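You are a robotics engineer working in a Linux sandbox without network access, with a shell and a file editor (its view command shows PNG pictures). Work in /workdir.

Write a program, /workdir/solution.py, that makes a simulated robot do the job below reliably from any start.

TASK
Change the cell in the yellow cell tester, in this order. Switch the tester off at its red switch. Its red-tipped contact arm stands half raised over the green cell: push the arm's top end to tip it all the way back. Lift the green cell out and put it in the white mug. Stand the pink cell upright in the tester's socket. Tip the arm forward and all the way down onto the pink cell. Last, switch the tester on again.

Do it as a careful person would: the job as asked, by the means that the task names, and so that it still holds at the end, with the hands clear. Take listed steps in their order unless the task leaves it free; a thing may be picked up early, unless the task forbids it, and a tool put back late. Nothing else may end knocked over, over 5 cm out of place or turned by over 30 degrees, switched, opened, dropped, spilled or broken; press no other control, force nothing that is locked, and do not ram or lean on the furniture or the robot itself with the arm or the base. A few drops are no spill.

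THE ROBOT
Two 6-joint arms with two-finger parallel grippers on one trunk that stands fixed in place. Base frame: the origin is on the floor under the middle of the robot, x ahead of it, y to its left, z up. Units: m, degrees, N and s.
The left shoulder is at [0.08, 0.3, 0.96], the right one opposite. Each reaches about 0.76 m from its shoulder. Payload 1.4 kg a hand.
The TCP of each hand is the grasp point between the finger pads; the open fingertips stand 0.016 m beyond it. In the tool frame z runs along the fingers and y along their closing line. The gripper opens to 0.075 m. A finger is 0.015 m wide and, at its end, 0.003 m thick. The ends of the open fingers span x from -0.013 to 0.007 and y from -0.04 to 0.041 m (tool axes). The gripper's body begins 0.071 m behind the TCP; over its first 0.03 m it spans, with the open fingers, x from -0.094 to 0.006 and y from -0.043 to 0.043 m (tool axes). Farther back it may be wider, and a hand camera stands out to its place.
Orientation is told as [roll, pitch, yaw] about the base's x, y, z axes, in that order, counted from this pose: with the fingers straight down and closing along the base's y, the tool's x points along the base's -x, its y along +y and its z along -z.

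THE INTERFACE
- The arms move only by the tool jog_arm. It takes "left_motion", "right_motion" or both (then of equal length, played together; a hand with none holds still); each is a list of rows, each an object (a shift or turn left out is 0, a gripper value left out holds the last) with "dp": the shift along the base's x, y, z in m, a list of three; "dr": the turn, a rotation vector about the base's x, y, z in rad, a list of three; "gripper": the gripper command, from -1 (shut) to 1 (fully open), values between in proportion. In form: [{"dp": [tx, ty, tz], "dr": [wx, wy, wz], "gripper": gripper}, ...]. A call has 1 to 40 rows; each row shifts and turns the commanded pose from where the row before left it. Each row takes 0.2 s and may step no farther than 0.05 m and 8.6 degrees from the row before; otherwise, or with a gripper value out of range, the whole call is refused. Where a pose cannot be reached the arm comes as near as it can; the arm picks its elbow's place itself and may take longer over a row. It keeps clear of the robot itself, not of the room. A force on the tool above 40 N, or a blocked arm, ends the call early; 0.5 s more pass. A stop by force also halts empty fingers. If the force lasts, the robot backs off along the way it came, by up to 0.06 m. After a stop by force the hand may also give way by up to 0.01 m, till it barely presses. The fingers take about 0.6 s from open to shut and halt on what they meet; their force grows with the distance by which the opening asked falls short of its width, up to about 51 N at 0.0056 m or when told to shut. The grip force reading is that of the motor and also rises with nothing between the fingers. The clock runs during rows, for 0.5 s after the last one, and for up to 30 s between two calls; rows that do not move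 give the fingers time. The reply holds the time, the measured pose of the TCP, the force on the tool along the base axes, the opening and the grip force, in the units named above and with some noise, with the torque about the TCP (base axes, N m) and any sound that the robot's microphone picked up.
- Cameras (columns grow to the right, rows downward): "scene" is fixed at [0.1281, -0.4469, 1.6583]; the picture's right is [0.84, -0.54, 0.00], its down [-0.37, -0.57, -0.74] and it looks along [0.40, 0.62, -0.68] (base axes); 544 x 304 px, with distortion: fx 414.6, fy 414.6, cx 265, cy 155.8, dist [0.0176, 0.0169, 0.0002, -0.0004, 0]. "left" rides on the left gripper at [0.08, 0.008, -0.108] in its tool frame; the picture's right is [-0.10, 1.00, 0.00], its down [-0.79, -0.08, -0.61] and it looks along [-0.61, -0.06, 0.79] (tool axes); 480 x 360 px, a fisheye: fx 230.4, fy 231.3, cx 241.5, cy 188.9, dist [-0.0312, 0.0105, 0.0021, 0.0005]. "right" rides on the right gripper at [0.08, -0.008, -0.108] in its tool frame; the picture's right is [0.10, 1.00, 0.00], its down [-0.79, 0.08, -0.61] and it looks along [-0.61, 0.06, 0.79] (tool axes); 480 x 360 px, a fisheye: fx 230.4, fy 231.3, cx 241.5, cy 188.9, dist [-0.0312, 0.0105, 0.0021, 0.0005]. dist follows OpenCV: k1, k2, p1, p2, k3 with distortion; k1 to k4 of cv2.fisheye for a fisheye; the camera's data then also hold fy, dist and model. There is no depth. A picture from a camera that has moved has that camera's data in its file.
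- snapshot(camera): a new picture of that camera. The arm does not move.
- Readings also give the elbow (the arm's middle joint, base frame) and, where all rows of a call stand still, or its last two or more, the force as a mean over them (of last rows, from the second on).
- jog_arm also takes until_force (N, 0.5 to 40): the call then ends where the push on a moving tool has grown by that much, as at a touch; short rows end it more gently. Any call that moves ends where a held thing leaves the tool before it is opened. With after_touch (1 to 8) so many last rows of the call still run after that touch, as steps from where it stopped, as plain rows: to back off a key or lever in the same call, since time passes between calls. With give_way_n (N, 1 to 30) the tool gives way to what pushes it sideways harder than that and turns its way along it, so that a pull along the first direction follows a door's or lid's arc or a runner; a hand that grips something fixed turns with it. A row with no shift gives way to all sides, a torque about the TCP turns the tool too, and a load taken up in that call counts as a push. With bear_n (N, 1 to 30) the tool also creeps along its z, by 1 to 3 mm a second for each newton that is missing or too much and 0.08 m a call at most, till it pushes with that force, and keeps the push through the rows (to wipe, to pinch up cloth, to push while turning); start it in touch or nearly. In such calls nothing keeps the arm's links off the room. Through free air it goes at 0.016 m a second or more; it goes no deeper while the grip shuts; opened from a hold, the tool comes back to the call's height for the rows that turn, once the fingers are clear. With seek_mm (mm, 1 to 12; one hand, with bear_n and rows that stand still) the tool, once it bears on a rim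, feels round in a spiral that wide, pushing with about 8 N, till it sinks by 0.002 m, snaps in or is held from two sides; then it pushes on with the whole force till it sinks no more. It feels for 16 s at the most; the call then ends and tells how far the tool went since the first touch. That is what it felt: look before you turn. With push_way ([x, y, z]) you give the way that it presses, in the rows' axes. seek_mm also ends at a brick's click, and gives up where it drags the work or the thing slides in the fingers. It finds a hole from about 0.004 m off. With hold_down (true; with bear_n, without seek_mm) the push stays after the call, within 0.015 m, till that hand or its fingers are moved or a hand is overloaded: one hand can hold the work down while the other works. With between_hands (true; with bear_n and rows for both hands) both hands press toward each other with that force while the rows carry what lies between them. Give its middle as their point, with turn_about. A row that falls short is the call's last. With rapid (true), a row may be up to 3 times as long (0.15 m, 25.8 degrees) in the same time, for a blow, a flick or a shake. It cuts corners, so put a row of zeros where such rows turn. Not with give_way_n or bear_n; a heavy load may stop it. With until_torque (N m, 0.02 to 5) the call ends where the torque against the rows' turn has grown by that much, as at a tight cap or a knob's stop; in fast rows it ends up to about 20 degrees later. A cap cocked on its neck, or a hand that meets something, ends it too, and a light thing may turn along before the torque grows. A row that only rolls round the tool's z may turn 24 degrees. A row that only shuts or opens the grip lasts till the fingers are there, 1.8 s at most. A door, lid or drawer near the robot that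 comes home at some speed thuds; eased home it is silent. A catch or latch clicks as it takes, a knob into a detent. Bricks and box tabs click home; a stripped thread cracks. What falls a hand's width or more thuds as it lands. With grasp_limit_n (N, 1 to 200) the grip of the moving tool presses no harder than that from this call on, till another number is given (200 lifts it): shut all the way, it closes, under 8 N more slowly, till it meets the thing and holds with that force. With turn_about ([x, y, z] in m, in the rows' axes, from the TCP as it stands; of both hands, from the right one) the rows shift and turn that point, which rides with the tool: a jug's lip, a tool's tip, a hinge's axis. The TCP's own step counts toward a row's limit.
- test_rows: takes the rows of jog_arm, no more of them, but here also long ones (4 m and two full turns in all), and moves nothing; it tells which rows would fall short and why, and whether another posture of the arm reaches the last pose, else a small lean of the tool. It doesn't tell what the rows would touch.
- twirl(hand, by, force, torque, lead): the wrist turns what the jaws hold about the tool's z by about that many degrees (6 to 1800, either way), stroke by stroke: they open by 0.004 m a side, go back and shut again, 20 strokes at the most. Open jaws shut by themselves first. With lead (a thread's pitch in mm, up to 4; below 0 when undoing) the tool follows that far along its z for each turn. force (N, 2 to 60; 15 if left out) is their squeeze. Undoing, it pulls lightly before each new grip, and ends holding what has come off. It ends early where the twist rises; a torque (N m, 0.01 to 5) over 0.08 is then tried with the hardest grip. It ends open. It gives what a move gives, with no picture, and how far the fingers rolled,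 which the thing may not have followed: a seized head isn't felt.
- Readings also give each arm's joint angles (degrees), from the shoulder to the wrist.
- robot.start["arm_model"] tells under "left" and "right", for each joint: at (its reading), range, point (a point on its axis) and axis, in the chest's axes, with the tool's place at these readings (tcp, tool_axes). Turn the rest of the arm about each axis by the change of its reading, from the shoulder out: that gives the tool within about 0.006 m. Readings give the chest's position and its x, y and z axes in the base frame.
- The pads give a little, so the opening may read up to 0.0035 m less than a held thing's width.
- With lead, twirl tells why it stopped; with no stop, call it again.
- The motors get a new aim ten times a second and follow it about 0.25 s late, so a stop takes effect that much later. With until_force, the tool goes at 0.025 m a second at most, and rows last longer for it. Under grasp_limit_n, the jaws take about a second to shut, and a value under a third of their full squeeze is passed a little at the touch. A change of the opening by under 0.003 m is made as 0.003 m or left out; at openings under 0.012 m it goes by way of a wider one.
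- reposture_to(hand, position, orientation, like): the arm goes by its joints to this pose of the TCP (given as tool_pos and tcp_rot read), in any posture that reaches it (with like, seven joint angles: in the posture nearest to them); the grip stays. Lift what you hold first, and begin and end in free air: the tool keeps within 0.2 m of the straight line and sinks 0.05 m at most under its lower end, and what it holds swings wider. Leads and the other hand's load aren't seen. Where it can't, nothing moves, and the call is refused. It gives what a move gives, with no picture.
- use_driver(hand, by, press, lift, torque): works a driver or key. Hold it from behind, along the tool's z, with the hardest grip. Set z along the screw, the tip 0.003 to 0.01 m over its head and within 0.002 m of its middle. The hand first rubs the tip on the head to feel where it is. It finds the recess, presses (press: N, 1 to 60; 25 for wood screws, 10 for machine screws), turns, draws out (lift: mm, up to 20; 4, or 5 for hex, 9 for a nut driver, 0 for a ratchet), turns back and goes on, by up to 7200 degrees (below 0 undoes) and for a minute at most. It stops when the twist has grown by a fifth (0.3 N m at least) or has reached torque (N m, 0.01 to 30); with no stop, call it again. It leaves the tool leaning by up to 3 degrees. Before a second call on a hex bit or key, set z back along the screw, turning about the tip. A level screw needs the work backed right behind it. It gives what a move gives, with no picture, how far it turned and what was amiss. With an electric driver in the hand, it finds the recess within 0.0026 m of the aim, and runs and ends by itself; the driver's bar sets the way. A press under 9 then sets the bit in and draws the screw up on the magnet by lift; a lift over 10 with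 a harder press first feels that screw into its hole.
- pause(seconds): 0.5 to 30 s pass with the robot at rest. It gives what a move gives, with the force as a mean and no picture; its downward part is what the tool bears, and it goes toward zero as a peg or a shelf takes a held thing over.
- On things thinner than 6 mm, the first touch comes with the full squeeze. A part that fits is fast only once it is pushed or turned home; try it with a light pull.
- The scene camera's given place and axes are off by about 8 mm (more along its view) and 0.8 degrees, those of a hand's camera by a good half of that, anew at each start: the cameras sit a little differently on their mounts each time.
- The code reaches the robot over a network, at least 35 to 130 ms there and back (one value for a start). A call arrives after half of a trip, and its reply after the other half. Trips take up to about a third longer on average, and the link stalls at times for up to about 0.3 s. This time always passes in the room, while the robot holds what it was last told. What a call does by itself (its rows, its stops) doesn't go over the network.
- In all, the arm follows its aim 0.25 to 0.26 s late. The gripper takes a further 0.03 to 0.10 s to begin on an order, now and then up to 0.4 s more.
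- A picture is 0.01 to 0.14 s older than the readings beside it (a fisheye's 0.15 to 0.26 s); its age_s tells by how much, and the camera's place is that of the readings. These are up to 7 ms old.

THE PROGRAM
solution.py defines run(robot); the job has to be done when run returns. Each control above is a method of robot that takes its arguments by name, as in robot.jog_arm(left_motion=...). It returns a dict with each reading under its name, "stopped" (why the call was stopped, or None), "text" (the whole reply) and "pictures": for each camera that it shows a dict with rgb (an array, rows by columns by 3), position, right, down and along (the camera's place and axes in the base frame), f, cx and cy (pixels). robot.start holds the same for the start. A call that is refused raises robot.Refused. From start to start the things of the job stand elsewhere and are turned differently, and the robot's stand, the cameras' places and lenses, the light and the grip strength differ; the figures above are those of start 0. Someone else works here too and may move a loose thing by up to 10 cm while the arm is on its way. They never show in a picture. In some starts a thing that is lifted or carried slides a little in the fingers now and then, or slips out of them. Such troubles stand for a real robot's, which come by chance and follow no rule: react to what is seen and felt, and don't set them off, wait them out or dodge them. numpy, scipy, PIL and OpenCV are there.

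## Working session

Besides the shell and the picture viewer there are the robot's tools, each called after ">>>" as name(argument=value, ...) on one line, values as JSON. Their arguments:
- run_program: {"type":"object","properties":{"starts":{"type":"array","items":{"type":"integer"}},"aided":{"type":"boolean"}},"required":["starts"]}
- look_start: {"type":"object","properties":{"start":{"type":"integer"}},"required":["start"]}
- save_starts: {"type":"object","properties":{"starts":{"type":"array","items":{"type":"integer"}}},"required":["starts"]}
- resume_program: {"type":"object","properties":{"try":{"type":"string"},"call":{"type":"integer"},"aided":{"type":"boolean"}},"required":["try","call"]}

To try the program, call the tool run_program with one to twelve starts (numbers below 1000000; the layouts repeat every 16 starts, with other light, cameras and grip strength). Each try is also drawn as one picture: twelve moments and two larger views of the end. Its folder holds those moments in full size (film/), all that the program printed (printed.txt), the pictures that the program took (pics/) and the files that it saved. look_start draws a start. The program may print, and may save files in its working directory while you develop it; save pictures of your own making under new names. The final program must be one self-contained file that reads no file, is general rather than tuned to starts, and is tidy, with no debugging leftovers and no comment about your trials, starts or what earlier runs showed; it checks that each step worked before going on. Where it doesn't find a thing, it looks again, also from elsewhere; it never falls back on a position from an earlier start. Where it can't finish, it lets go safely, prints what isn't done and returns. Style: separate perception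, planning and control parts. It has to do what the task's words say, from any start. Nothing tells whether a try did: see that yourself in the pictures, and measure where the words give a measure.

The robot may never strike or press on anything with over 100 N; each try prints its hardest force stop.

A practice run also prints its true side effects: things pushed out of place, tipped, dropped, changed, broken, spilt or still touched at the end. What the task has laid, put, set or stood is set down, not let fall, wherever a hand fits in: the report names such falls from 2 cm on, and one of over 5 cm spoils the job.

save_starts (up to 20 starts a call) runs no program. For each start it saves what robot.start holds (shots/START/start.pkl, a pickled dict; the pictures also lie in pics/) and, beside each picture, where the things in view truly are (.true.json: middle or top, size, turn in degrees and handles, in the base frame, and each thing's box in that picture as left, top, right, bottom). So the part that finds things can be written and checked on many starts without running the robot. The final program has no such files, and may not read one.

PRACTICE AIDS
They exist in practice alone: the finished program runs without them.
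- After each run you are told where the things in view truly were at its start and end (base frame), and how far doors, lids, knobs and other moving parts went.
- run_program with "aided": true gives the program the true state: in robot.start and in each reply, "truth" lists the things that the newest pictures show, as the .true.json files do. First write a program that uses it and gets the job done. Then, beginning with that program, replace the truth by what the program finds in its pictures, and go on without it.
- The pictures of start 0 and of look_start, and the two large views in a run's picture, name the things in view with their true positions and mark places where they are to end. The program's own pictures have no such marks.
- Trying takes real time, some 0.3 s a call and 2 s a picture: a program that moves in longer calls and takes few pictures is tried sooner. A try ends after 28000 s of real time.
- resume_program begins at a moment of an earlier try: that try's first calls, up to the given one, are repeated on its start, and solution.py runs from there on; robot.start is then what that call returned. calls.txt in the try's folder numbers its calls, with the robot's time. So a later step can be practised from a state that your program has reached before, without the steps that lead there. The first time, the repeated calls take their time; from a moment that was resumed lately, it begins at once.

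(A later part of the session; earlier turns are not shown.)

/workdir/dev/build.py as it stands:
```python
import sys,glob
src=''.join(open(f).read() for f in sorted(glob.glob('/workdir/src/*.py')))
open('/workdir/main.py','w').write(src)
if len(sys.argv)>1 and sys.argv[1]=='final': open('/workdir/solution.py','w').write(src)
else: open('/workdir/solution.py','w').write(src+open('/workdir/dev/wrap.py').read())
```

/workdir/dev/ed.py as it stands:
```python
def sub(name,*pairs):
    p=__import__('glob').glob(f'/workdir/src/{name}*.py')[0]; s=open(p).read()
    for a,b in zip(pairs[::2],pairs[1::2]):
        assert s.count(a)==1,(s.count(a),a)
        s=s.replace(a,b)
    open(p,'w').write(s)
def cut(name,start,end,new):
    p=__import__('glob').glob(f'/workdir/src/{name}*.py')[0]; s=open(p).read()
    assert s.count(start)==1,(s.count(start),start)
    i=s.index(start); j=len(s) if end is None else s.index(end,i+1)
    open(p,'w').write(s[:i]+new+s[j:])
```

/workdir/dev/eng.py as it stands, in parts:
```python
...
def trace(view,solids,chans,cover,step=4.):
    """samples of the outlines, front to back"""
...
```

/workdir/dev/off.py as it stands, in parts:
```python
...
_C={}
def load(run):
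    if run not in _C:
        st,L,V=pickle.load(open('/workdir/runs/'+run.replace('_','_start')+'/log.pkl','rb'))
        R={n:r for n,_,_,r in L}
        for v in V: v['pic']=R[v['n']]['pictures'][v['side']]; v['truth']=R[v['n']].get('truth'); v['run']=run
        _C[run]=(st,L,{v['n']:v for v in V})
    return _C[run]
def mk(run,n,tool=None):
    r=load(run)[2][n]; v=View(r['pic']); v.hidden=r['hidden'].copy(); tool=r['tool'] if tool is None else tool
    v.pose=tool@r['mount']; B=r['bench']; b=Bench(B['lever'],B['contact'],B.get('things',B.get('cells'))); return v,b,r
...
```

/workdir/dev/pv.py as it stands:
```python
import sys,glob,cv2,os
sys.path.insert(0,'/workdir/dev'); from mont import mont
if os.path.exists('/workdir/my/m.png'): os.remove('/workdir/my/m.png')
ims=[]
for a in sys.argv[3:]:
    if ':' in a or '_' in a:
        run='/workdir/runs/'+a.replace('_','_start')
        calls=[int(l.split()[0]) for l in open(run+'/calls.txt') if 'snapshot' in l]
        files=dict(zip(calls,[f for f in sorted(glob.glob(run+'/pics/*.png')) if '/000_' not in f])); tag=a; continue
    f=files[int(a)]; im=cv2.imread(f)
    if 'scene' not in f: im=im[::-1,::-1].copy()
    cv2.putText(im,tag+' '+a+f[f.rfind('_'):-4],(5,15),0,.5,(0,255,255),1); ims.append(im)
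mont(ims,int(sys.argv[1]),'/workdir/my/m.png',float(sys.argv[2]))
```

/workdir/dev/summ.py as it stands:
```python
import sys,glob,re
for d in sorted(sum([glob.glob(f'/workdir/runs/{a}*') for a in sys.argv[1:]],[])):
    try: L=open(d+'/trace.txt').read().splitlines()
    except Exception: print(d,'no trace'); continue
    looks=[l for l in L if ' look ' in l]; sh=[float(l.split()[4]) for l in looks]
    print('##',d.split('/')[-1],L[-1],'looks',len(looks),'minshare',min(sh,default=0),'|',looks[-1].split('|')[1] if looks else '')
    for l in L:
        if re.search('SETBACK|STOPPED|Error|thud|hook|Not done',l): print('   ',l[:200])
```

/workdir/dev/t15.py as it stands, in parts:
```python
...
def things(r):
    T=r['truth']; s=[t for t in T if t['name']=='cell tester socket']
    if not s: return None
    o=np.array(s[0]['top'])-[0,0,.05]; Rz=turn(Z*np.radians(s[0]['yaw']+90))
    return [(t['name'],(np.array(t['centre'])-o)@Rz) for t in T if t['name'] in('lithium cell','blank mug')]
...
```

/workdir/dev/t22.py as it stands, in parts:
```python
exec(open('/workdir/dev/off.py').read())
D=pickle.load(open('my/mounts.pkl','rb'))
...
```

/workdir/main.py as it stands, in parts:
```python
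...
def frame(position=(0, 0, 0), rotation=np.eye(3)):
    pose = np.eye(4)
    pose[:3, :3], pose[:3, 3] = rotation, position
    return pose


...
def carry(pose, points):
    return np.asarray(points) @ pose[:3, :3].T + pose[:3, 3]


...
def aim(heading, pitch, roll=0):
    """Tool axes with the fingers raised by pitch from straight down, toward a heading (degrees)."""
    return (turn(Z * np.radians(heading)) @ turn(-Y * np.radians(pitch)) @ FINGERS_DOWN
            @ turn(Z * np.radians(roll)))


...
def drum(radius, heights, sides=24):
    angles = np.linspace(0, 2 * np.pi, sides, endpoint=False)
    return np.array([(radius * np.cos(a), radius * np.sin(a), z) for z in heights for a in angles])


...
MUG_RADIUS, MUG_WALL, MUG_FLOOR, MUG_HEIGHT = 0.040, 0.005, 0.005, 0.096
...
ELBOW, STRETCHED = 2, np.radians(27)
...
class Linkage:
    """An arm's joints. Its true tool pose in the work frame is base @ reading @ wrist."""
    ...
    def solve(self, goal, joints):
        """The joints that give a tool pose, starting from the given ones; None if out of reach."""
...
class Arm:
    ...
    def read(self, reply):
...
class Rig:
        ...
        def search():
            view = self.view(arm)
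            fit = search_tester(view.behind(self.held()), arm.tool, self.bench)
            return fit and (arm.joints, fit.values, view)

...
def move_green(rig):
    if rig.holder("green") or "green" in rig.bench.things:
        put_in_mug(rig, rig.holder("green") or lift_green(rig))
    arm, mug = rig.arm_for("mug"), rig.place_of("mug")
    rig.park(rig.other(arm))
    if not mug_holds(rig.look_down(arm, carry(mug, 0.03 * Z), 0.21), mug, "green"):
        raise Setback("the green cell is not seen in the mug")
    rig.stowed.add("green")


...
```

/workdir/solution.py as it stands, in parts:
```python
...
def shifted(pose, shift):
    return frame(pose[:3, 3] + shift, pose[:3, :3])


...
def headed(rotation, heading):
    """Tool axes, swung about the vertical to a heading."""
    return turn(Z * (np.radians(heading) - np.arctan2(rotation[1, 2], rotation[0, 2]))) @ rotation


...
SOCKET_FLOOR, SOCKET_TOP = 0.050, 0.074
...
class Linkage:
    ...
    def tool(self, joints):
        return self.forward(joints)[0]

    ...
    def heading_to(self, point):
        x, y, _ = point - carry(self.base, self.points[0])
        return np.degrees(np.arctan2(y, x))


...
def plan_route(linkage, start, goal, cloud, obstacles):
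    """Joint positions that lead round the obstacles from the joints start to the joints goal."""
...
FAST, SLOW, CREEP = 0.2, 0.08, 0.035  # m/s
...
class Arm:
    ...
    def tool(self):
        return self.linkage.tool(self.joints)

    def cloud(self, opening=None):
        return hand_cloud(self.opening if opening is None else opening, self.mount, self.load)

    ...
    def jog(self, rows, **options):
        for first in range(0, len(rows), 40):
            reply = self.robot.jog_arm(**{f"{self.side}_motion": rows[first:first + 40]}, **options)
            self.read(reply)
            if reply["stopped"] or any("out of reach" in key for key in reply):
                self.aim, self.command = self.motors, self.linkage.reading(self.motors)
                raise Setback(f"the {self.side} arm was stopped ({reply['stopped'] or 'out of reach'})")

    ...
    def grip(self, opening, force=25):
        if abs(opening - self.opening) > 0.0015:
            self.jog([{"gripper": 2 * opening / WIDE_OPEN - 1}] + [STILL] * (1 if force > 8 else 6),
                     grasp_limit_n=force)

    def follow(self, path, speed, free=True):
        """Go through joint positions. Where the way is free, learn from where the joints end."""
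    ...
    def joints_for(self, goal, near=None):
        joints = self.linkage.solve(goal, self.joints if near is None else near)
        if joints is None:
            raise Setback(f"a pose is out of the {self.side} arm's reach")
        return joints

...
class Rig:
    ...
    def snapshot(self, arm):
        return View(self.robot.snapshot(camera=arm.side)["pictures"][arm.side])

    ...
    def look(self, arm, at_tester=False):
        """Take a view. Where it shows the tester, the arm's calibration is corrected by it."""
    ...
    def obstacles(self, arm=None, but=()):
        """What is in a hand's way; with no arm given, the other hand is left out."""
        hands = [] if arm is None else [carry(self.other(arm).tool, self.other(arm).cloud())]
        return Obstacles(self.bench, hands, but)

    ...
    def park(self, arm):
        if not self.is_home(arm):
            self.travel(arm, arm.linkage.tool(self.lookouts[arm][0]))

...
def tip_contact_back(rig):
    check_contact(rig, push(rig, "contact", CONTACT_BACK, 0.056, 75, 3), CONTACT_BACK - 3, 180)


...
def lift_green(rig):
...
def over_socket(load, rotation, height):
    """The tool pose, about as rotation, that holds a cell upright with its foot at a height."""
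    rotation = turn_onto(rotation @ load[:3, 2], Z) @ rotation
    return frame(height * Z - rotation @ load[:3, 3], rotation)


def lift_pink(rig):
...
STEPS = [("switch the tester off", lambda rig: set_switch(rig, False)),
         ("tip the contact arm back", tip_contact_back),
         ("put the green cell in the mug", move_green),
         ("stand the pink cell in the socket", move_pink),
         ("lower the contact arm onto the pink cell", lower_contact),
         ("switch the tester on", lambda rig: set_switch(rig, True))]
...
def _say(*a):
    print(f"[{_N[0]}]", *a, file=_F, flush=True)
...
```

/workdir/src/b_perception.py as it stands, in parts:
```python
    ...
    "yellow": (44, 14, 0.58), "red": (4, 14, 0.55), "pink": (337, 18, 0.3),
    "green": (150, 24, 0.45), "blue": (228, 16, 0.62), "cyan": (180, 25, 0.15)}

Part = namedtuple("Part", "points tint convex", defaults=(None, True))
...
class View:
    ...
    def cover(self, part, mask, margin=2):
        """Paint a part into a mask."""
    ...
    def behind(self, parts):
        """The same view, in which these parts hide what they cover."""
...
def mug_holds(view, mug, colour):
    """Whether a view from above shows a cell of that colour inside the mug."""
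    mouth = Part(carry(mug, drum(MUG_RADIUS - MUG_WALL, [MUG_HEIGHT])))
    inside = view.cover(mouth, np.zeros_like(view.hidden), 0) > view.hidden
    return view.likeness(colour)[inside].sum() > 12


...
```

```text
truly, at the start (base frame, m): cell tester power switch middle [0.556, 0.011, 0.914], turned to 44.0 degrees (shut 0.0, open 44.0); cell tester contact arm middle [0.644, -0.03, 1.004], turned to 44.9 degrees (shut 0.0, open 100.0); lithium cell middle [0.63, -0.03, 0.943], turned 0.0 degrees; blank mug middle [0.615, -0.178, 0.907], turned 0.0 degrees; lithium cell middle [0.55, 0.223, 0.893], turned -79.0 degrees; cell tester socket top [0.63, -0.03, 0.91], turned -90.0 degrees; memory stick middle [0.556, -0.249, 0.864], turned -80.0 degrees; memory stick middle [0.537, -0.185, 0.864], turned -74.0 degrees; lithium cell middle [0.55, 0.16, 0.893], turned 0.0 degrees; brass nozzle middle [0.54, -0.5, 0.869], turned 0.0 degrees; unprogrammed circuit board middle [0.56, 0.48, 0.866], turned -83.0 degrees; cell charger power switch middle [0.687, 0.244, 0.905], turned to -0.0 degrees (shut 0.0, open 44.0); programming jig start button middle [0.679, 0.41, 0.9], slid to -0.0 (shut 0.0, open 0.004); pasted circuit board middle [0.56, 0.58, 0.866], turned -90.0 degrees; ball bearing middle [0.54, -0.6, 0.865], turned 0.0 degrees; cell tester middle [0.607, -0.03, 0.918], turned -90.0 degrees
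truly, at the end (base frame, m): cell tester power switch middle [0.557, 0.012, 0.914], turned to 44.0 degrees (shut 0.0, open 44.0); cell tester contact arm middle [0.636, -0.03, 0.982], turned to 0.3 degrees (shut 0.0, open 100.0); lithium cell middle [0.607, -0.16, 0.897], turned -1.0 degrees; blank mug middle [0.615, -0.178, 0.907], turned 0.0 degrees; lithium cell middle [0.632, -0.03, 0.943], turned -101.0 degrees; cell tester socket top [0.631, -0.03, 0.91], turned -91.0 degrees; lithium cell middle [0.55, 0.16, 0.893], turned 0.0 degrees; memory stick middle [0.556, -0.249, 0.864], turned -80.0 degrees; memory stick middle [0.537, -0.185, 0.864], turned -74.0 degrees; cell charger power switch middle [0.687, 0.244, 0.905], turned to -0.0 degrees (shut 0.0, open 44.0); file dock start button middle [0.674, -0.284, 0.9], slid to -0.0 (shut 0.0, open 0.004); unprogrammed circuit board middle [0.56, 0.48, 0.866], turned -83.0 degrees; programming jig start button middle [0.679, 0.41, 0.9], slid to -0.0 (shut 0.0, open 0.004); cell tester middle [0.608, -0.03, 0.918], turned -91.0 degrees; brass nozzle middle [0.54, -0.5, 0.869], turned 0.0 degrees; cell charger middle [0.757, 0.2, 0.918], turned -90.0 degrees
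truly, parts that move: cell tester power switch turns from 0 (shut) to 44 (open) degrees: 44 at the start, -0 to 44 on the way, 44 at the end; cell tester contact arm turns from 0 (shut) to 100 (open) degrees: 44.9 at the start, 0.1 to 100 on the way, 0.3 at the end; cell charger power switch turns from 0 (shut) to 44 (open) degrees: -0 at the start, -0 to -0 on the way, -0 at the end; programming jig start button slides from 0 (shut) to 4 (open) mm: -0 at the start, -0 to -0 on the way, -0 at the end; cell charger left contact arm turns from 0 (shut) to 100 (open) degrees: 100 at the start, 100 to 100 on the way, 100 at the end; file dock start button slides from 0 (shut) to 4 (open) mm: -0 at the start, -0 to -0 on the way, -0 at the end; electronics bench second drawer slides from 0 (shut) to 340 (open) mm: 0 at the start, 0 to 0 on the way, 0 at the end; cell charger right contact arm turns from 0 (shut) to 100 (open) degrees: 100 at the start, 100 to 100 on the way, 100 at the end

start 28020: the program ran to its end; ended at 257 s after 116 calls; force stops 0; side effects: none; picture: runs/011_start28020/film.png
truly, at the start (base frame, m): cell tester power switch middle [0.556, 0.011, 0.914], turned to 44.0 degrees (shut 0.0, open 44.0); cell tester contact arm middle [0.644, -0.03, 1.004], turned to 44.9 degrees (shut 0.0, open 100.0); lithium cell middle [0.63, -0.03, 0.943], turned 0.0 degrees; blank mug middle [0.615, -0.178, 0.907], turned 0.0 degrees; lithium cell middle [0.512, 0.211, 0.893], turned 141.0 degrees; cell tester socket top [0.63, -0.03, 0.91], turned -90.0 degrees; memory stick middle [0.556, -0.249, 0.864], turned -80.0 degrees; memory stick middle [0.537, -0.185, 0.864], turned -74.0 degrees; lithium cell middle [0.55,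 0.16, 0.893], turned 0.0 degrees; brass nozzle middle [0.54, -0.5, 0.869], turned 0.0 degrees; unprogrammed circuit board middle [0.56, 0.48, 0.866], turned -83.0 degrees; cell charger power switch middle [0.687, 0.244, 0.905], turned to -0.0 degrees (shut 0.0, open 44.0); programming jig start button middle [0.679, 0.41, 0.9], slid to -0.0 (shut 0.0, open 0.004); pasted circuit board middle [0.56, 0.58, 0.866], turned -90.0 degrees; ball bearing middle [0.54, -0.6, 0.865], turned 0.0 degrees; cell tester middle [0.607, -0.03, 0.918], turned -90.0 degrees
truly, at the end (base frame, m): cell tester power switch middle [0.557, 0.011, 0.914], turned to 44.0 degrees (shut 0.0, open 44.0); cell tester contact arm middle [0.636, -0.03, 0.982], turned to 0.3 degrees (shut 0.0, open 100.0); lithium cell middle [0.616, -0.159, 0.897], turned 4.0 degrees; blank mug middle [0.615, -0.178, 0.907], turned 0.0 degrees; lithium cell middle [0.632, -0.032, 0.943], turned 122.0 degrees; cell tester socket top [0.631, -0.03, 0.91], turned -90.0 degrees; lithium cell middle [0.55, 0.16, 0.893], turned 0.0 degrees; memory stick middle [0.537, -0.185, 0.864], turned -74.0 degrees; memory stick middle [0.556, -0.249, 0.864], turned -80.0 degrees; cell charger power switch middle [0.687, 0.244, 0.905], turned to -0.0 degrees (shut 0.0, open 44.0); file dock start button middle [0.674, -0.284, 0.9], slid to -0.0 (shut 0.0, open 0.004); unprogrammed circuit board middle [0.56, 0.48, 0.866], turned -83.0 degrees; programming jig start button middle [0.679, 0.41, 0.9], slid to -0.0 (shut 0.0, open 0.004); cell tester middle [0.608, -0.03, 0.918], turned -90.0 degrees; brass nozzle middle [0.54, -0.5, 0.869], turned 0.0 degrees; cell charger middle [0.757, 0.2, 0.918], turned -90.0 degrees
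truly, parts that move: cell tester power switch turns from 0 (shut) to 44 (open) degrees: 44 at the start, -0 to 44 on the way, 44 at the end; cell tester contact arm turns from 0 (shut) to 100 (open) degrees: 44.9 at the start, 0.1 to 100 on the way, 0.3 at the end; cell charger power switch turns from 0 (shut) to 44 (open) degrees: -0 at the start, -0 to -0 on the way, -0 at the end; programming jig start button slides from 0 (shut) to 4 (open) mm: -0 at the start, -0 to -0 on the way, -0 at the end; cell charger left contact arm turns from 0 (shut) to 100 (open) degrees: 100 at the start, 100 to 100 on the way, 100 at the end; file dock start button slides from 0 (shut) to 4 (open) mm: -0 at the start, -0 to -0 on the way, -0 at the end; electronics bench second drawer slides from 0 (shut) to 340 (open) mm: 0 at the start, 0 to 0 on the way, 0 at the end; cell charger right contact arm turns from 0 (shut) to 100 (open) degrees: 100 at the start, 100 to 100 on the way, 100 at the end

start 29021: the program ran to its end; ended at 255 s after 120 calls; force stops 0; side effects: none; picture: runs/011_start29021/film.png
truly, at the start (base frame, m): cell tester power switch middle [0.556, 0.011, 0.914], turned to 44.0 degrees (shut 0.0, open 44.0); cell tester contact arm middle [0.644, -0.03, 1.004], turned to 44.9 degrees (shut 0.0, open 100.0); lithium cell middle [0.63, -0.03, 0.943], turned 0.0 degrees; blank mug middle [0.615, -0.178, 0.907], turned 0.0 degrees; lithium cell middle [0.571, 0.25, 0.893], turned -165.0 degrees; cell tester socket top [0.63, -0.03, 0.91], turned -90.0 degrees; memory stick middle [0.556, -0.249, 0.864], turned -80.0 degrees; memory stick middle [0.537, -0.185, 0.864], turned -74.0 degrees; lithium cell middle [0.55,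 0.16, 0.893], turned 0.0 degrees; brass nozzle middle [0.54, -0.5, 0.869], turned 0.0 degrees; unprogrammed circuit board middle [0.56, 0.48, 0.866], turned -83.0 degrees; file dock start button middle [0.674, -0.284, 0.9], slid to -0.0 (shut 0.0, open 0.004); cell charger power switch middle [0.687, 0.244, 0.905], turned to -0.0 degrees (shut 0.0, open 44.0); programming jig start button middle [0.679, 0.41, 0.9], slid to -0.0 (shut 0.0, open 0.004); pasted circuit board middle [0.56, 0.58, 0.866], turned -90.0 degrees; ball bearing middle [0.54, -0.6, 0.865], turned 0.0 degrees
truly, at the end (base frame, m): cell tester power switch middle [0.557, 0.011, 0.914], turned to 44.0 degrees (shut 0.0, open 44.0); cell tester contact arm middle [0.636, -0.031, 0.982], turned to 0.3 degrees (shut 0.0, open 100.0); blank mug middle [0.615, -0.178, 0.907], turned 0.0 degrees; lithium cell middle [0.633, -0.032, 0.943], turned 171.0 degrees; cell tester socket top [0.631, -0.03, 0.91], turned -91.0 degrees; lithium cell middle [0.55, 0.16, 0.893], turned 0.0 degrees; memory stick middle [0.556, -0.249, 0.864], turned -80.0 degrees; memory stick middle [0.537, -0.185, 0.864], turned -74.0 degrees; file dock start button middle [0.674, -0.284, 0.9], slid to -0.0 (shut 0.0, open 0.004); cell charger power switch middle [0.687, 0.244, 0.905], turned to -0.0 degrees (shut 0.0, open 44.0); unprogrammed circuit board middle [0.56, 0.48, 0.866], turned -83.0 degrees; cell tester middle [0.608, -0.03, 0.918], turned -91.0 degrees; brass nozzle middle [0.54, -0.5, 0.869], turned 0.0 degrees; cell charger middle [0.757, 0.2, 0.918], turned -90.0 degrees; cell charger left contact arm middle [0.828, 0.245, 1.014], turned to 100.0 degrees (shut 0.0, open 100.0); cell charger right contact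 arm middle [0.828, 0.155, 1.014], turned to 100.0 degrees (shut 0.0, open 100.0)
truly, parts that move: cell tester power switch turns from 0 (shut) to 44 (open) degrees: 44 at the start, -0 to 44 on the way, 44 at the end; cell tester contact arm turns from 0 (shut) to 100 (open) degrees: 44.9 at the start, 0.1 to 100 on the way, 0.3 at the end; file dock start button slides from 0 (shut) to 4 (open) mm: -0 at the start, -0 to -0 on the way, -0 at the end; cell charger power switch turns from 0 (shut) to 44 (open) degrees: -0 at the start, -0 to -0 on the way, -0 at the end; programming jig start button slides from 0 (shut) to 4 (open) mm: -0 at the start, -0 to -0 on the way, -0 at the end; electronics bench second drawer slides from 0 (shut) to 340 (open) mm: 0 at the start, 0 to 0 on the way, 0 at the end; cell charger right contact arm turns from 0 (shut) to 100 (open) degrees: 100 at the start, 100 to 100 on the way, 100 at the end; cell charger left contact arm turns from 0 (shut) to 100 (open) degrees: 100 at the start, 100 to 100 on the way, 100 at the end
```

```bash
cd /workdir && cp -r src dev/src_011 && python3 dev/summ.py 011 && grep -H inmug runs/011*/trace.txt | cut -c6- | tr '\n' ';' ; echo; grep -H " cell " runs/011*/trace.txt | python3 -c "
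import sys,re,numpy as np
for l in sys.stdin:
    m=re.search(r'moved \[(.*)\]',l)
    if not m or np.linalg.norm([float(x) for x in m.group(1).split()])>3: print(l.strip()[5:150])
"
```

```text
## 011_start20012 [120] end 14:46:25 552 s real 18 cpu looks 40 minshare 0.0 |  
## 011_start21013 [126] end 14:45:09 576 s real 14 cpu looks 43 minshare 0.0 |  
## 011_start22014 [119] end 14:46:17 545 s real 14 cpu looks 39 minshare 0.0 |  
## 011_start23015 [124] end 14:43:39 620 s real 13 cpu looks 42 minshare 0.79 |  
## 011_start24016 [121] end 14:46:21 553 s real 13 cpu looks 42 minshare 0.0 |  
## 011_start25017 [129] end 14:45:11 581 s real 14 cpu looks 42 minshare 0.71 |  
## 011_start26018 [124] end 14:43:45 621 s real 12 cpu looks 40 minshare 0.69 |  
## 011_start27019 [132] end 14:45:39 612 s real 13 cpu looks 46 minshare 0.0 |  
## 011_start28020 [116] end 14:43:38 613 s real 12 cpu looks 41 minshare 0.8 |  
## 011_start29021 [120] end 14:43:49 623 s real 14 cpu looks 40 minshare 0.7 |  
## 011_start3002 [127] end 14:47:14 605 s real 15 cpu looks 42 minshare 0.77 |  
## 011_start4003 [121] end 14:44:36 543 s real 12 cpu looks 39 minshare 0.0 |  
011_start20012/trace.txt:[50] inmug True 8957 0.076;011_start21013/trace.txt:[55] inmug True 9339 0.079;011_start22014/trace.txt:[51] inmug True 8804 0.094;011_start23015/trace.txt:[54] inmug True 9098 0.094;011_start24016/trace.txt:[54] inmug True 8941 0.086;011_start25017/trace.txt:[50] inmug True 8360 0.094;011_start26018/trace.txt:[58] inmug True 9779 0.097;011_start27019/trace.txt:[51] inmug True 8632 0.002;011_start28020/trace.txt:[46] inmug True 9141 0.009;011_start29021/trace.txt:[47] inmug True 9517 0.09;011_start3002/trace.txt:[52] inmug True 7364 0.104;011_start4003/trace.txt:[48] inmug True 8403 0.093;
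011_start20012/trace.txt:[32] ===== put the green cell in the mug
011_start20012/trace.txt:[50] ===== stand the pink cell in the socket
011_start21013/trace.txt:[31] ===== put the green cell in the mug
011_start21013/trace.txt:[55] ===== stand the pink cell in the socket
011_start22014/trace.txt:[32] ===== put the green cell in the mug
011_start22014/trace.txt:[51] ===== stand the pink cell in the socket
011_start23015/trace.txt:[29] ===== put the green cell in the mug
011_start23015/trace.txt:[54] ===== stand the pink cell in the socket
011_start24016/trace.txt:[32] ===== put the green cell in the mug
011_start24016/trace.txt:[54] ===== stand the pink cell in the socket
011_start25017/trace.txt:[28] ===== put the green cell in the mug
011_start25017/trace.txt:[50] ===== stand the pink cell in the socket
011_start26018/trace.txt:[32] ===== put the green cell in the mug
011_start26018/trace.txt:[58] ===== stand the pink cell in the socket
011_start26018/trace.txt:[73] cell pink [ 3.  -3.  95.1] tilt [-1.1 -0.8] moved [ 2.3  1.4 -2. ]
011_start27019/trace.txt:[32] ===== put the green cell in the mug
011_start27019/trace.txt:[51] ===== stand the pink cell in the socket
011_start28020/trace.txt:[27] ===== put the green cell in the mug
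011_start28020/trace.txt:[46] ===== stand the pink cell in the socket
011_start29021/trace.txt:[29] ===== put the green cell in the mug
011_start29021/trace.txt:[47] ===== stand the pink cell in the socket
011_start3002/trace.txt:[26] ===== put the green cell in the mug
011_start3002/trace.txt:[52] ===== stand the pink cell in the socket
011_start4003/trace.txt:[30] ===== put the green cell in the mug
011_start4003/trace.txt:[42] cell green [ -18.8 -128.7  109.5] tilt [7.5 2.1] moved [ 2.6  1.  -1.3]
011_start4003/trace.txt:[48] ===== stand the pink cell in the socket
```

```bash
cd /workdir && for d in runs/009* runs/010* runs/011*; do echo -n "${d:5} "; grep "find pink \[" $d/trace.txt | sed 's/.*find pink //; s/\].*/]/; s/  */ /g' | sed -n '1p;$p' | tr '\n' ' '; grep "find mug \[" $d/trace.txt | sed 's/.*find mug //; s/\].*/]/; s/  */ /g' | sed -n '1p;$p' | tr '\n' ' '; echo; done; grep -h SOUND runs/011*/trace.txt | cut -d' ' -f2- | sort | uniq -c; python3 dev/pv.py 3 1 011_27019 51 011_28020 46 011_4003 48
```

```text
009_start11 [-80.8 253.2 0.3] [-82.1 253.7 0. ] [ -14.4 -129.4 -0.5] [ -15.6 -129.4 0.1] 
009_start12 [-88.9 274.8 -0.1] [-90.8 275.4 0.4] [ -14.1 -129.4 -0.5] [ -15.7 -129.3 -0.2] 
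009_start13 [-57.7 280.3 -0. ] [-60.4 282. 1.2] [ -3.8 -151.6 -0.2] [ -15.7 -129.1 -0.3] 
009_start14 [-84.2 263.8 0.1] [-89.2 263.2 -1. ] [ -14.9 -129.6 0.2] [ -15.2 -129.2 -0.7] 
009_start15 [-112.2 150.1 -0.1] [-114.1 150.5 0.6] [ -11. -129.9 -0.3] [ -16. -129.6 -0.1] 
009_start16 [-125.6 232.2 -0.3] [-127.8 232.6 0.6] [ 1.1 -160.6 -0.3] [ -15.4 -129. -0.5] 
009_start17 [-31.8 133.1 0.1] [-33.9 133.3 -0.2] [ -7.4 -146.1 -1.6] [ -15.8 -129.3 -0.2] 
009_start4 [-117.4 242.2 0.1] [-120.7 242.2 1.1] [ -15.8 -129.7 0.2] [ -16. -129.3 0.1] 
009_start5 [-35.7 290.6 0.3] [-36. 293.1 0.8] [ -14.3 -128.8 -0.6] [ -15.4 -129.2 -0.4] 
009_start6 [-141.7 80.7 -0.2] [-143.6 79.7 0.8] [ -15. -129.4 0.1] [ -15.4 -129.2 -0.1] 
009_start8 [-32.4 135.9 0.1] [-32.7 136.8 0.5] [ 2.5 -161.3 0.3] [ -15.8 -129.3 -0. ] 
009_start9 [-136.8 132.9 -0.4] [-138.5 133.3 1. ] [ -14.2 -128.9 -0.1] [ -15.5 -129.3 -0.6] 
010_start1000 [-30.8 135.5 -0.3] [-32.9 134.7 0.2] [ 4. -167.9 -0.1] [ -15.5 -129. -0.5] 
010_start10009 [-137.1 132.8 0.1] [-137.4 132.3 0.5] [ -13.9 -129.2 -0.5] [ -15.4 -129.3 -0.3] 
010_start11010 [-122.5 85.6 -0.3] [-124. 85.9 0.5] [ -16.6 -130.3 0.9] [ -15.9 -129.7 -0.1] 
010_start12011 [-79.5 253.1 -0.1] [-80.7 253.9 0.4] [ -14.2 -128.8 -0.4] [ -15.6 -129.3 -0. ] 
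010_start2001 [-31.6 132.4 -0. ] [-32.9 130.4 0.6] [ -13.8 -128.6 -0.9] [ -15.4 -129.1 -0.8] 
010_start3002 
010_start4003 
010_start5004 [-89.3 275. 0. ] [-90.1 274.5 -0.1] [ -13.6 -128.8 -0.9] [ -15.4 -129.1 -0.6] 
010_start6005 [-34.6 291. 0.1] [-33.8 285.1 -4.7] [ 1.3 -161.6 0.2] [ -15.9 -129.5 0. ] 
010_start7006 [-85.7 264.1 0. ] [-86.4 263.8 -0.4] [ -14.1 -128.8 -0.1] [ -15.9 -129.4 -0.1] 
010_start8007 [-52.2 123. 0.1] [-53.4 123.7 0.7] [ -14.5 -130. 1.2] [ -15.7 -129.5 -0.2] 
010_start9008 [-126.5 232.2 -0.2] [-128.2 232.2 0.6] [ -14.7 -129.8 1.2] [ -16. -129.7 0.1] 
011_start20012 [-88.6 274.7 -0.1] [-89.7 271. -2.9] [ 1.4 -161.7 -0. ] [ -15.1 -128.9 -1.1] 
011_start21013 [-34. 290.9 -0.1] [-35.7 292.9 0. ] [ -14.3 -128.7 -0.1] [ -15.5 -129.1 -0.3] 
011_start22014 [-84.1 264.4 0. ] [-87.6 264.6 1. ] [ -14.3 -129. -0.1] [ -15.9 -129.3 -0.1] 
011_start23015 [-52. 123.3 0.2] [-54.5 124.4 -0. ] [ -14.5 -129.8 0.6] [ -15.4 -129.5 0. ] 
011_start24016 [-125.6 232.1 -0.1] [-127.4 232.5 0.9] [ -13.1 -128.5 -1.4] [ -15.5 -129.1 -0.7] 
011_start25017 [-136.8 133. -0.1] [-137.8 132.9 0.6] [ -13.4 -128.5 -0.1] [ -15.7 -129.3 -0.4] 
011_start26018 [-122.7 85.2 0. ] [-124.4 85.2 0.9] [ -14.7 -129.2 0.2] [ -15.7 -129.3 0. ] 
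011_start27019 [-80.7 253.1 -0. ] [-82.2 255.1 0.6] [ -15.3 -129.7 0.7] [ -16.1 -129.6 0.1] 
011_start28020 [-117.4 242.2 0. ] [-121.2 241.9 1.1] [ 0.5 -160.3 -0.3] [ -16. -129.4 0.3] 
011_start29021 [-58.6 281.7 0. ] [-63.3 285.7 2.7] [ -14.3 -129.1 -0.2] [ -15.6 -129.5 -0. ] 
011_start3002 [-105.6 275.5 -0.2] [-107.7 277.2 1.4] [ -16.1 -130.8 1.6] [ -15.4 -129.4 0. ] 
011_start4003 [-22.1 112.5 0. ] [-23.7 113.2 0.2] [ -13.6 -128.2 -0.9] [ -15.5 -129.1 -0.5] 
     36 SOUND heard click
```

View /workdir/my/m.png

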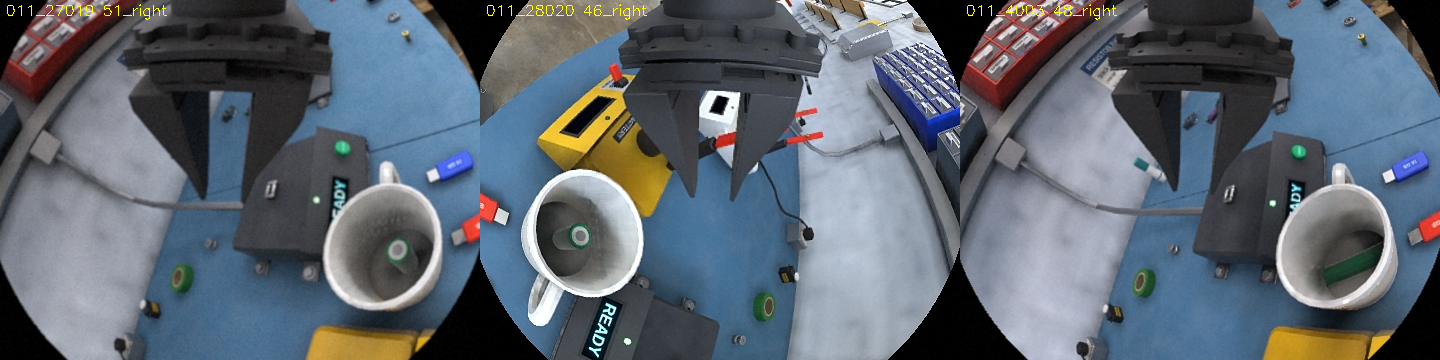

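```bash
cd /workdir && cat > dev/t23.py <<'EOF'
exec(open('/workdir/dev/off.py').read())
import os,re
def count(v,mug,pic):
    inside = v.cover(Part(carry(mug, drum(MUG_RADIUS - MUG_WALL, [MUG_HEIGHT]))), np.zeros_like(v.hidden), 0) > v.hidden
    h,s,val=np.moveaxis(v.hsv,-1,0)
    return inside.sum(),[int(((np.abs(h-150)<30)&(s>t)&(val>.1)&inside).sum()) for t in (.15,.2,.25,.3)]
for d in sorted(os.listdir('runs')):
    if d<'010': continue
    run=d.replace('_start','_')
    T=open(f'runs/{d}/trace.txt').read(); m=re.search(r'\[(\d+)\] inmug',T)
    if not m: continue
    n=int(m.group(1)); v,b,r=mk(run,n); pos=count(v,b.things['mug'],r['pic'])
    negs=[]
    for k in load(run)[2]:
        if k<n-3:
            v,b,r=mk(run,k)
            if 'mug' not in b.things: continue
            if r['holds']: v=v.behind([Part(carry(r['tool']@r['load'],drum(.012,(-.003,.068))))])
            c=count(v,b.things['mug'],r['pic'])
            if c[0]>3000: negs.append(c)
    print(run,pos,'neg',len(negs),np.max([c[1] for c in negs],0) if negs else '')
    _C.clear()
EOF
python3 dev/t23.py
```

```text
010_1000 (np.int64(8637), [339, 292, 252, 205]) neg 1 [0 0 0 0]
010_10009 (np.int64(8217), [1098, 1074, 1039, 996]) neg 1 [0 0 0 0]
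010_11010 (np.int64(9519), [1003, 919, 809, 700]) neg 1 [0 0 0 0]
010_12011 (np.int64(8834), [1092, 1019, 956, 877]) neg 1 [0 0 0 0]
010_2001 (np.int64(8875), [1140, 1086, 1039, 982]) neg 1 [0 0 0 0]
010_5004 (np.int64(8823), [1084, 1027, 967, 911]) neg 1 [0 0 0 0]
010_6005 (np.int64(8675), [1170, 1110, 1045, 971]) neg 1 [0 0 0 0]
010_7006 (np.int64(8746), [1054, 1000, 917, 860]) neg 1 [0 0 0 0]
010_8007 (np.int64(9114), [1176, 1152, 1103, 1048]) neg 1 [0 0 0 0]
010_9008 (np.int64(9278), [1312, 1223, 1127, 1070]) neg 1 [0 0 0 0]
011_20012 (np.int64(8957), [1191, 1114, 1047, 974]) neg 1 [0 0 0 0]
011_21013 (np.int64(9339), [1124, 1063, 1001, 952]) neg 1 [0 0 0 0]
011_22014 (np.int64(8804), [1197, 1121, 1069, 1016]) neg 1 [0 0 0 0]
011_23015 (np.int64(9098), [1252, 1189, 1124, 1067]) neg 1 [0 0 0 0]
011_24016 (np.int64(8941), [1238, 1152, 1094, 1024]) neg 1 [0 0 0 0]
011_25017 (np.int64(8360), [1113, 1061, 1008, 954]) neg 1 [0 0 0 0]
011_26018 (np.int64(9779), [1298, 1246, 1185, 1130]) neg 1 [0 0 0 0]
011_27019 (np.int64(8632), [358, 279, 215, 163]) neg 1 [0 0 0 0]
011_28020 (np.int64(9141), [265, 248, 214, 182]) neg 1 [0 0 0 0]
011_29021 (np.int64(9517), [1280, 1214, 1155, 1096]) neg 1 [0 0 0 0]
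011_3002 (np.int64(7364), [1014, 982, 909, 889]) neg 1 [0 0 0 0]
011_4003 (np.int64(8403), [1101, 1053, 1010, 957]) neg 1 [0 0 0 0]
```

```bash
cd /workdir && python3 - <<'EOF'
exec(open('dev/ed.py').read())
sub('b_','''"blue": (228, 16, 0.62), "cyan": (180, 25, 0.15)}''','''"blue": (228, 16, 0.62), "cyan": (180, 25, 0.15),
    "greenish": (150, 30, 0.2)}''')
sub('f_','mug, "green"):','mug, "greenish"):')
sub('b_','[inside].sum() > 12','[inside].sum() > 40')
EOF
python3 dev/build.py
cat > dev/t24.py <<'EOF'
exec(open('/workdir/dev/off.py').read())
st,L,V=load('011_20012')
K={s:Linkage(st,s) for s in('left','right')}
print(np.degrees(K['left'].low),np.degrees(K['left'].high),np.degrees(K['left'].rest)); print(K['left'].points*1e3,K['left'].axes)
for s in K: K[s].base=frame((-.63,.03,-.86))
for pos in [(-.13,-.1),(-.13,.05),(-.13,.2),(-.03,.12),(-.03,.25),(0.0,-.04)]:
  for al in (55,65,75,90):
    row=''
    for h in range(-180,180,15):
        R=aim(h,90-al,180); c=''
        for s in K:
            best=-1
            for j6 in (-100,0,100):
                q=K[s].rest.copy(); q[5]=np.radians(j6)
                T=frame((*pos,.018 if pos[0] else .07),R); q=K[s].solve(T,q)
                if q is not None: best=max(best,np.degrees(min(*(q-K[s].low),*(K[s].high-q),q[2]-STRETCHED)))
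            c+=s[0].upper() if best>3 else '.'
        row+=c+' '
    print(pos,al,row)
EOF
python3 dev/t24.py
```

```text
[-148.  -88.    2.  -88.    2. -118.] [173. 118. 175.  88. 178. 118.] [-0.3 26.7 93.3 60.  89.6 -0.3]
[[  59.9  299.9  919.3]
 [  79.9  300.   960.2]
 [ 198.5  300.6 1196.1]
 [ 440.6  302.  1125.3]
 [ 480.   302.2 1051.3]
 [ 440.5  301.8 1016. ]] [[ 0.  0. -1.]
 [-0.  1.  0.]
 [-0.  1.  0.]
 [-0.  1.  0.]
 [ 1.  0. -0.]
 [ 0.  0.  1.]]
(-0.13, -0.1) 55 .. .. .. .. .. .. .. .. .R .R .. .. .. .. .. .. .. .. .R .R .. .. .. .. 
(-0.13, -0.1) 65 .. .. .. .. .. .. .. .. .R .R .. .. .. .. .. .. .. .. .R .R .. .. .. .. 
(-0.13, -0.1) 75 .. .. .. .. .. .. .. .R .R .R .. .. .. .. .. .. .. .. .R .R .R .. .. .. 
(-0.13, -0.1) 90 .. .. .. .. .. .R .R .R .R .R .. .. .. .. .. .. .. .. .R .R .R .R .R .. 
(-0.13, 0.05) 55 .. .. .. .. .. L. L. .. .. .. .R .. .. .. L. L. .. .. .. .R .. .. .. .. 
(-0.13, 0.05) 65 .. .. .. .. .. L. L. .. .. .. .R .. .. .. L. L. .. .. .. .R .. .. .. .. 
(-0.13, 0.05) 75 .. .. .. .. .. L. L. .. .. .. .R .. .. .. L. L. .. .. .. .. .. .. .. .. 
(-0.13, 0.05) 90 .. .. .. .. .. .. .. .. .. .. .. .. .. .. L. .. .. .. .. .. .. .. .. .. 
(-0.13, 0.2) 55 .. .. .. .. .. L. L. L. .. .. .. .. .. .. .. L. L. L. .. .. .. .. .. .. 
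(-0.13, 0.2) 65 .. .. .. .. .. L. L. L. .. .. .. .. .. .. .. L. L. L. .. .. .. .. .. .. 
(-0.13, 0.2) 75 .. .. .. .. L. L. L. L. .. .. .. .. .. .. .. L. L. L. L. .. .. .. .. .. 
(-0.13, 0.2) 90 L. L. L. L. L. L. L. .. .. .. .. .. .. .. .. L. L. L. L. L. L. L. L. L. 
(-0.03, 0.12) 55 .. .. .. .. .. .. .. .. .. .. .. .. .. .. .. .. .. .. .. .. .. .. .. .. 
(-0.03, 0.12) 65 .. .. .. .. .. .. .. .. .. .. .. .. .. .. .. .. .. .. .. .. .. .. .. .. 
(-0.03, 0.12) 75 .. .. .. .. .. .. .. .. .. .. .. .. .. .. .. .. .. .. .. .. .. .. .. .. 
(-0.03, 0.12) 90 .. .. .. .. .. .. .. .. .. .. .. .. .. .. .. .. .. .. .. .. .. .. .. .. 
(-0.03, 0.25) 55 .. .. .. .. .. .. .. L. .. .. .. .. .. .. .. .. L. .. .. .. .. .. .. .. 
(-0.03, 0.25) 65 .. .. .. .. .. .. .. L. .. .. .. .. .. .. .. .. L. .. .. .. .. .. .. .. 
(-0.03, 0.25) 75 .. .. .. .. .. .. .. .. .. .. .. .. .. .. .. .. .. .. .. .. .. .. .. .. 
(-0.03, 0.25) 90 .. .. .. .. .. .. .. .. .. .. .. .. .. .. .. .. .. .. .. .. .. .. .. .. 
(0.0, -0.04) 55 .. .. .. .. .. .. .. .. .. .. .. .. .. .. .. .. .. .. .. .. .. .. .. .. 
(0.0, -0.04) 65 .. .. .. .. .. .. .. .. .. .. .. .. .. .. .. .. .. .. .. .. .. .. .. .. 
(0.0, -0.04) 75 .. .. .. .. .. .. .. .. .. .. .. .. .. .. .. .. .. .. .. .. .. .. .. .. 
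(0.0, -0.04) 90 .. .. .. .. .. .. .. .. .. .. .. .. .. .. .. .. .. .. .. .. .. .. .. .. 
```

```bash
cd /workdir && python3 - <<'EOF'
exec(open('dev/off.py').read())
st,L,V=load('010_1000')
for t in L[60][3]['truth']:
    if 'cell'==t['name'][-4:] or 'bench' in t['name']: print(t)
EOF
cat > dev/exp1.py <<'EOF'

def _drop_test(rig):
    rng = np.random.default_rng(int(rig.robot.start["pictures"]["left"]["rgb"].sum()))
    colour = "pink" if rng.random() < 0.65 else "green"
    if colour == "pink":
        arm = lift_pink(rig)
        rotation = headed(arm.tool[:3, :3], arm.linkage.heading_to(np.zeros(3)))
        goal = over_socket(arm.load, rotation, SOCKET_TOP + 0.025 + 0.07)
    else:
        tip_contact_back(rig); arm = lift_green(rig)
        goal = shifted(arm.tool, (-0.045, -0.129, 0.03))
    path = np.array([arm.joints] + plan_route(arm.linkage, arm.joints, arm.joints_for(goal), arm.cloud(), rig.obstacles(arm)))
    f = rng.uniform(0.05, 0.75) * (len(path) - 1); i = int(f)
    _say("DROP", colour, round(f / (len(path) - 1), 2))
    send = arm.send; jog = arm.jog
    def spoiled(rows, **o):
        rows = [dict(r) for r in rows]; rows[int(f / (len(path) - 1) * len(rows))]["gripper"] = -0.3; jog(rows, **o)
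    arm.jog = spoiled; arm.follow(list(path[1:]), FAST); arm.jog = jog
    arm.holds = arm.load = None; arm.grip(0.04)
    for a in rig.arms: rig.park(a)
    rig.robot.pause(seconds=5)
    for a in rig.arms:
        for j in rig.lookouts[a] + rig.lookouts[a][:1]:
            a.follow([j], FAST); rig.look(a)
    rig.robot.snapshot(camera="scene")
STEPS[:] = [("drop test", _drop_test)]
EOF
python3 dev/build.py && cat dev/exp1.py >> solution.py
```

```text
{'name': 'lithium cell', 'centre': [0.607, -0.161, 0.897], 'size': [0.018, 0.018, 0.066], 'yaw': 2.0, 'tilt': 0, 'foot_top_z': [0.864, 0.929]}
{'name': 'lithium cell', 'centre': [0.628, -0.032, 0.987], 'size': [0.018, 0.018, 0.066], 'yaw': 111.0, 'tilt': 1, 'foot_top_z': [0.955, 1.02]}
{'name': 'lithium cell', 'centre': [0.55, 0.16, 0.893], 'size': [0.018, 0.018, 0.066], 'yaw': 0.0, 'tilt': 0, 'foot_top_z': [0.86, 0.925]}
{'name': 'electronics bench second drawer', 'centre': [0.642, 0.02, 0.746], 'handles': [[0.474, 0.02, 0.755]], 'moves': 'slides', 'axis': [-1.0, 0.0, 0.0], 'now': 0.0, 'shut_open': [0.0, 0.34]}
```

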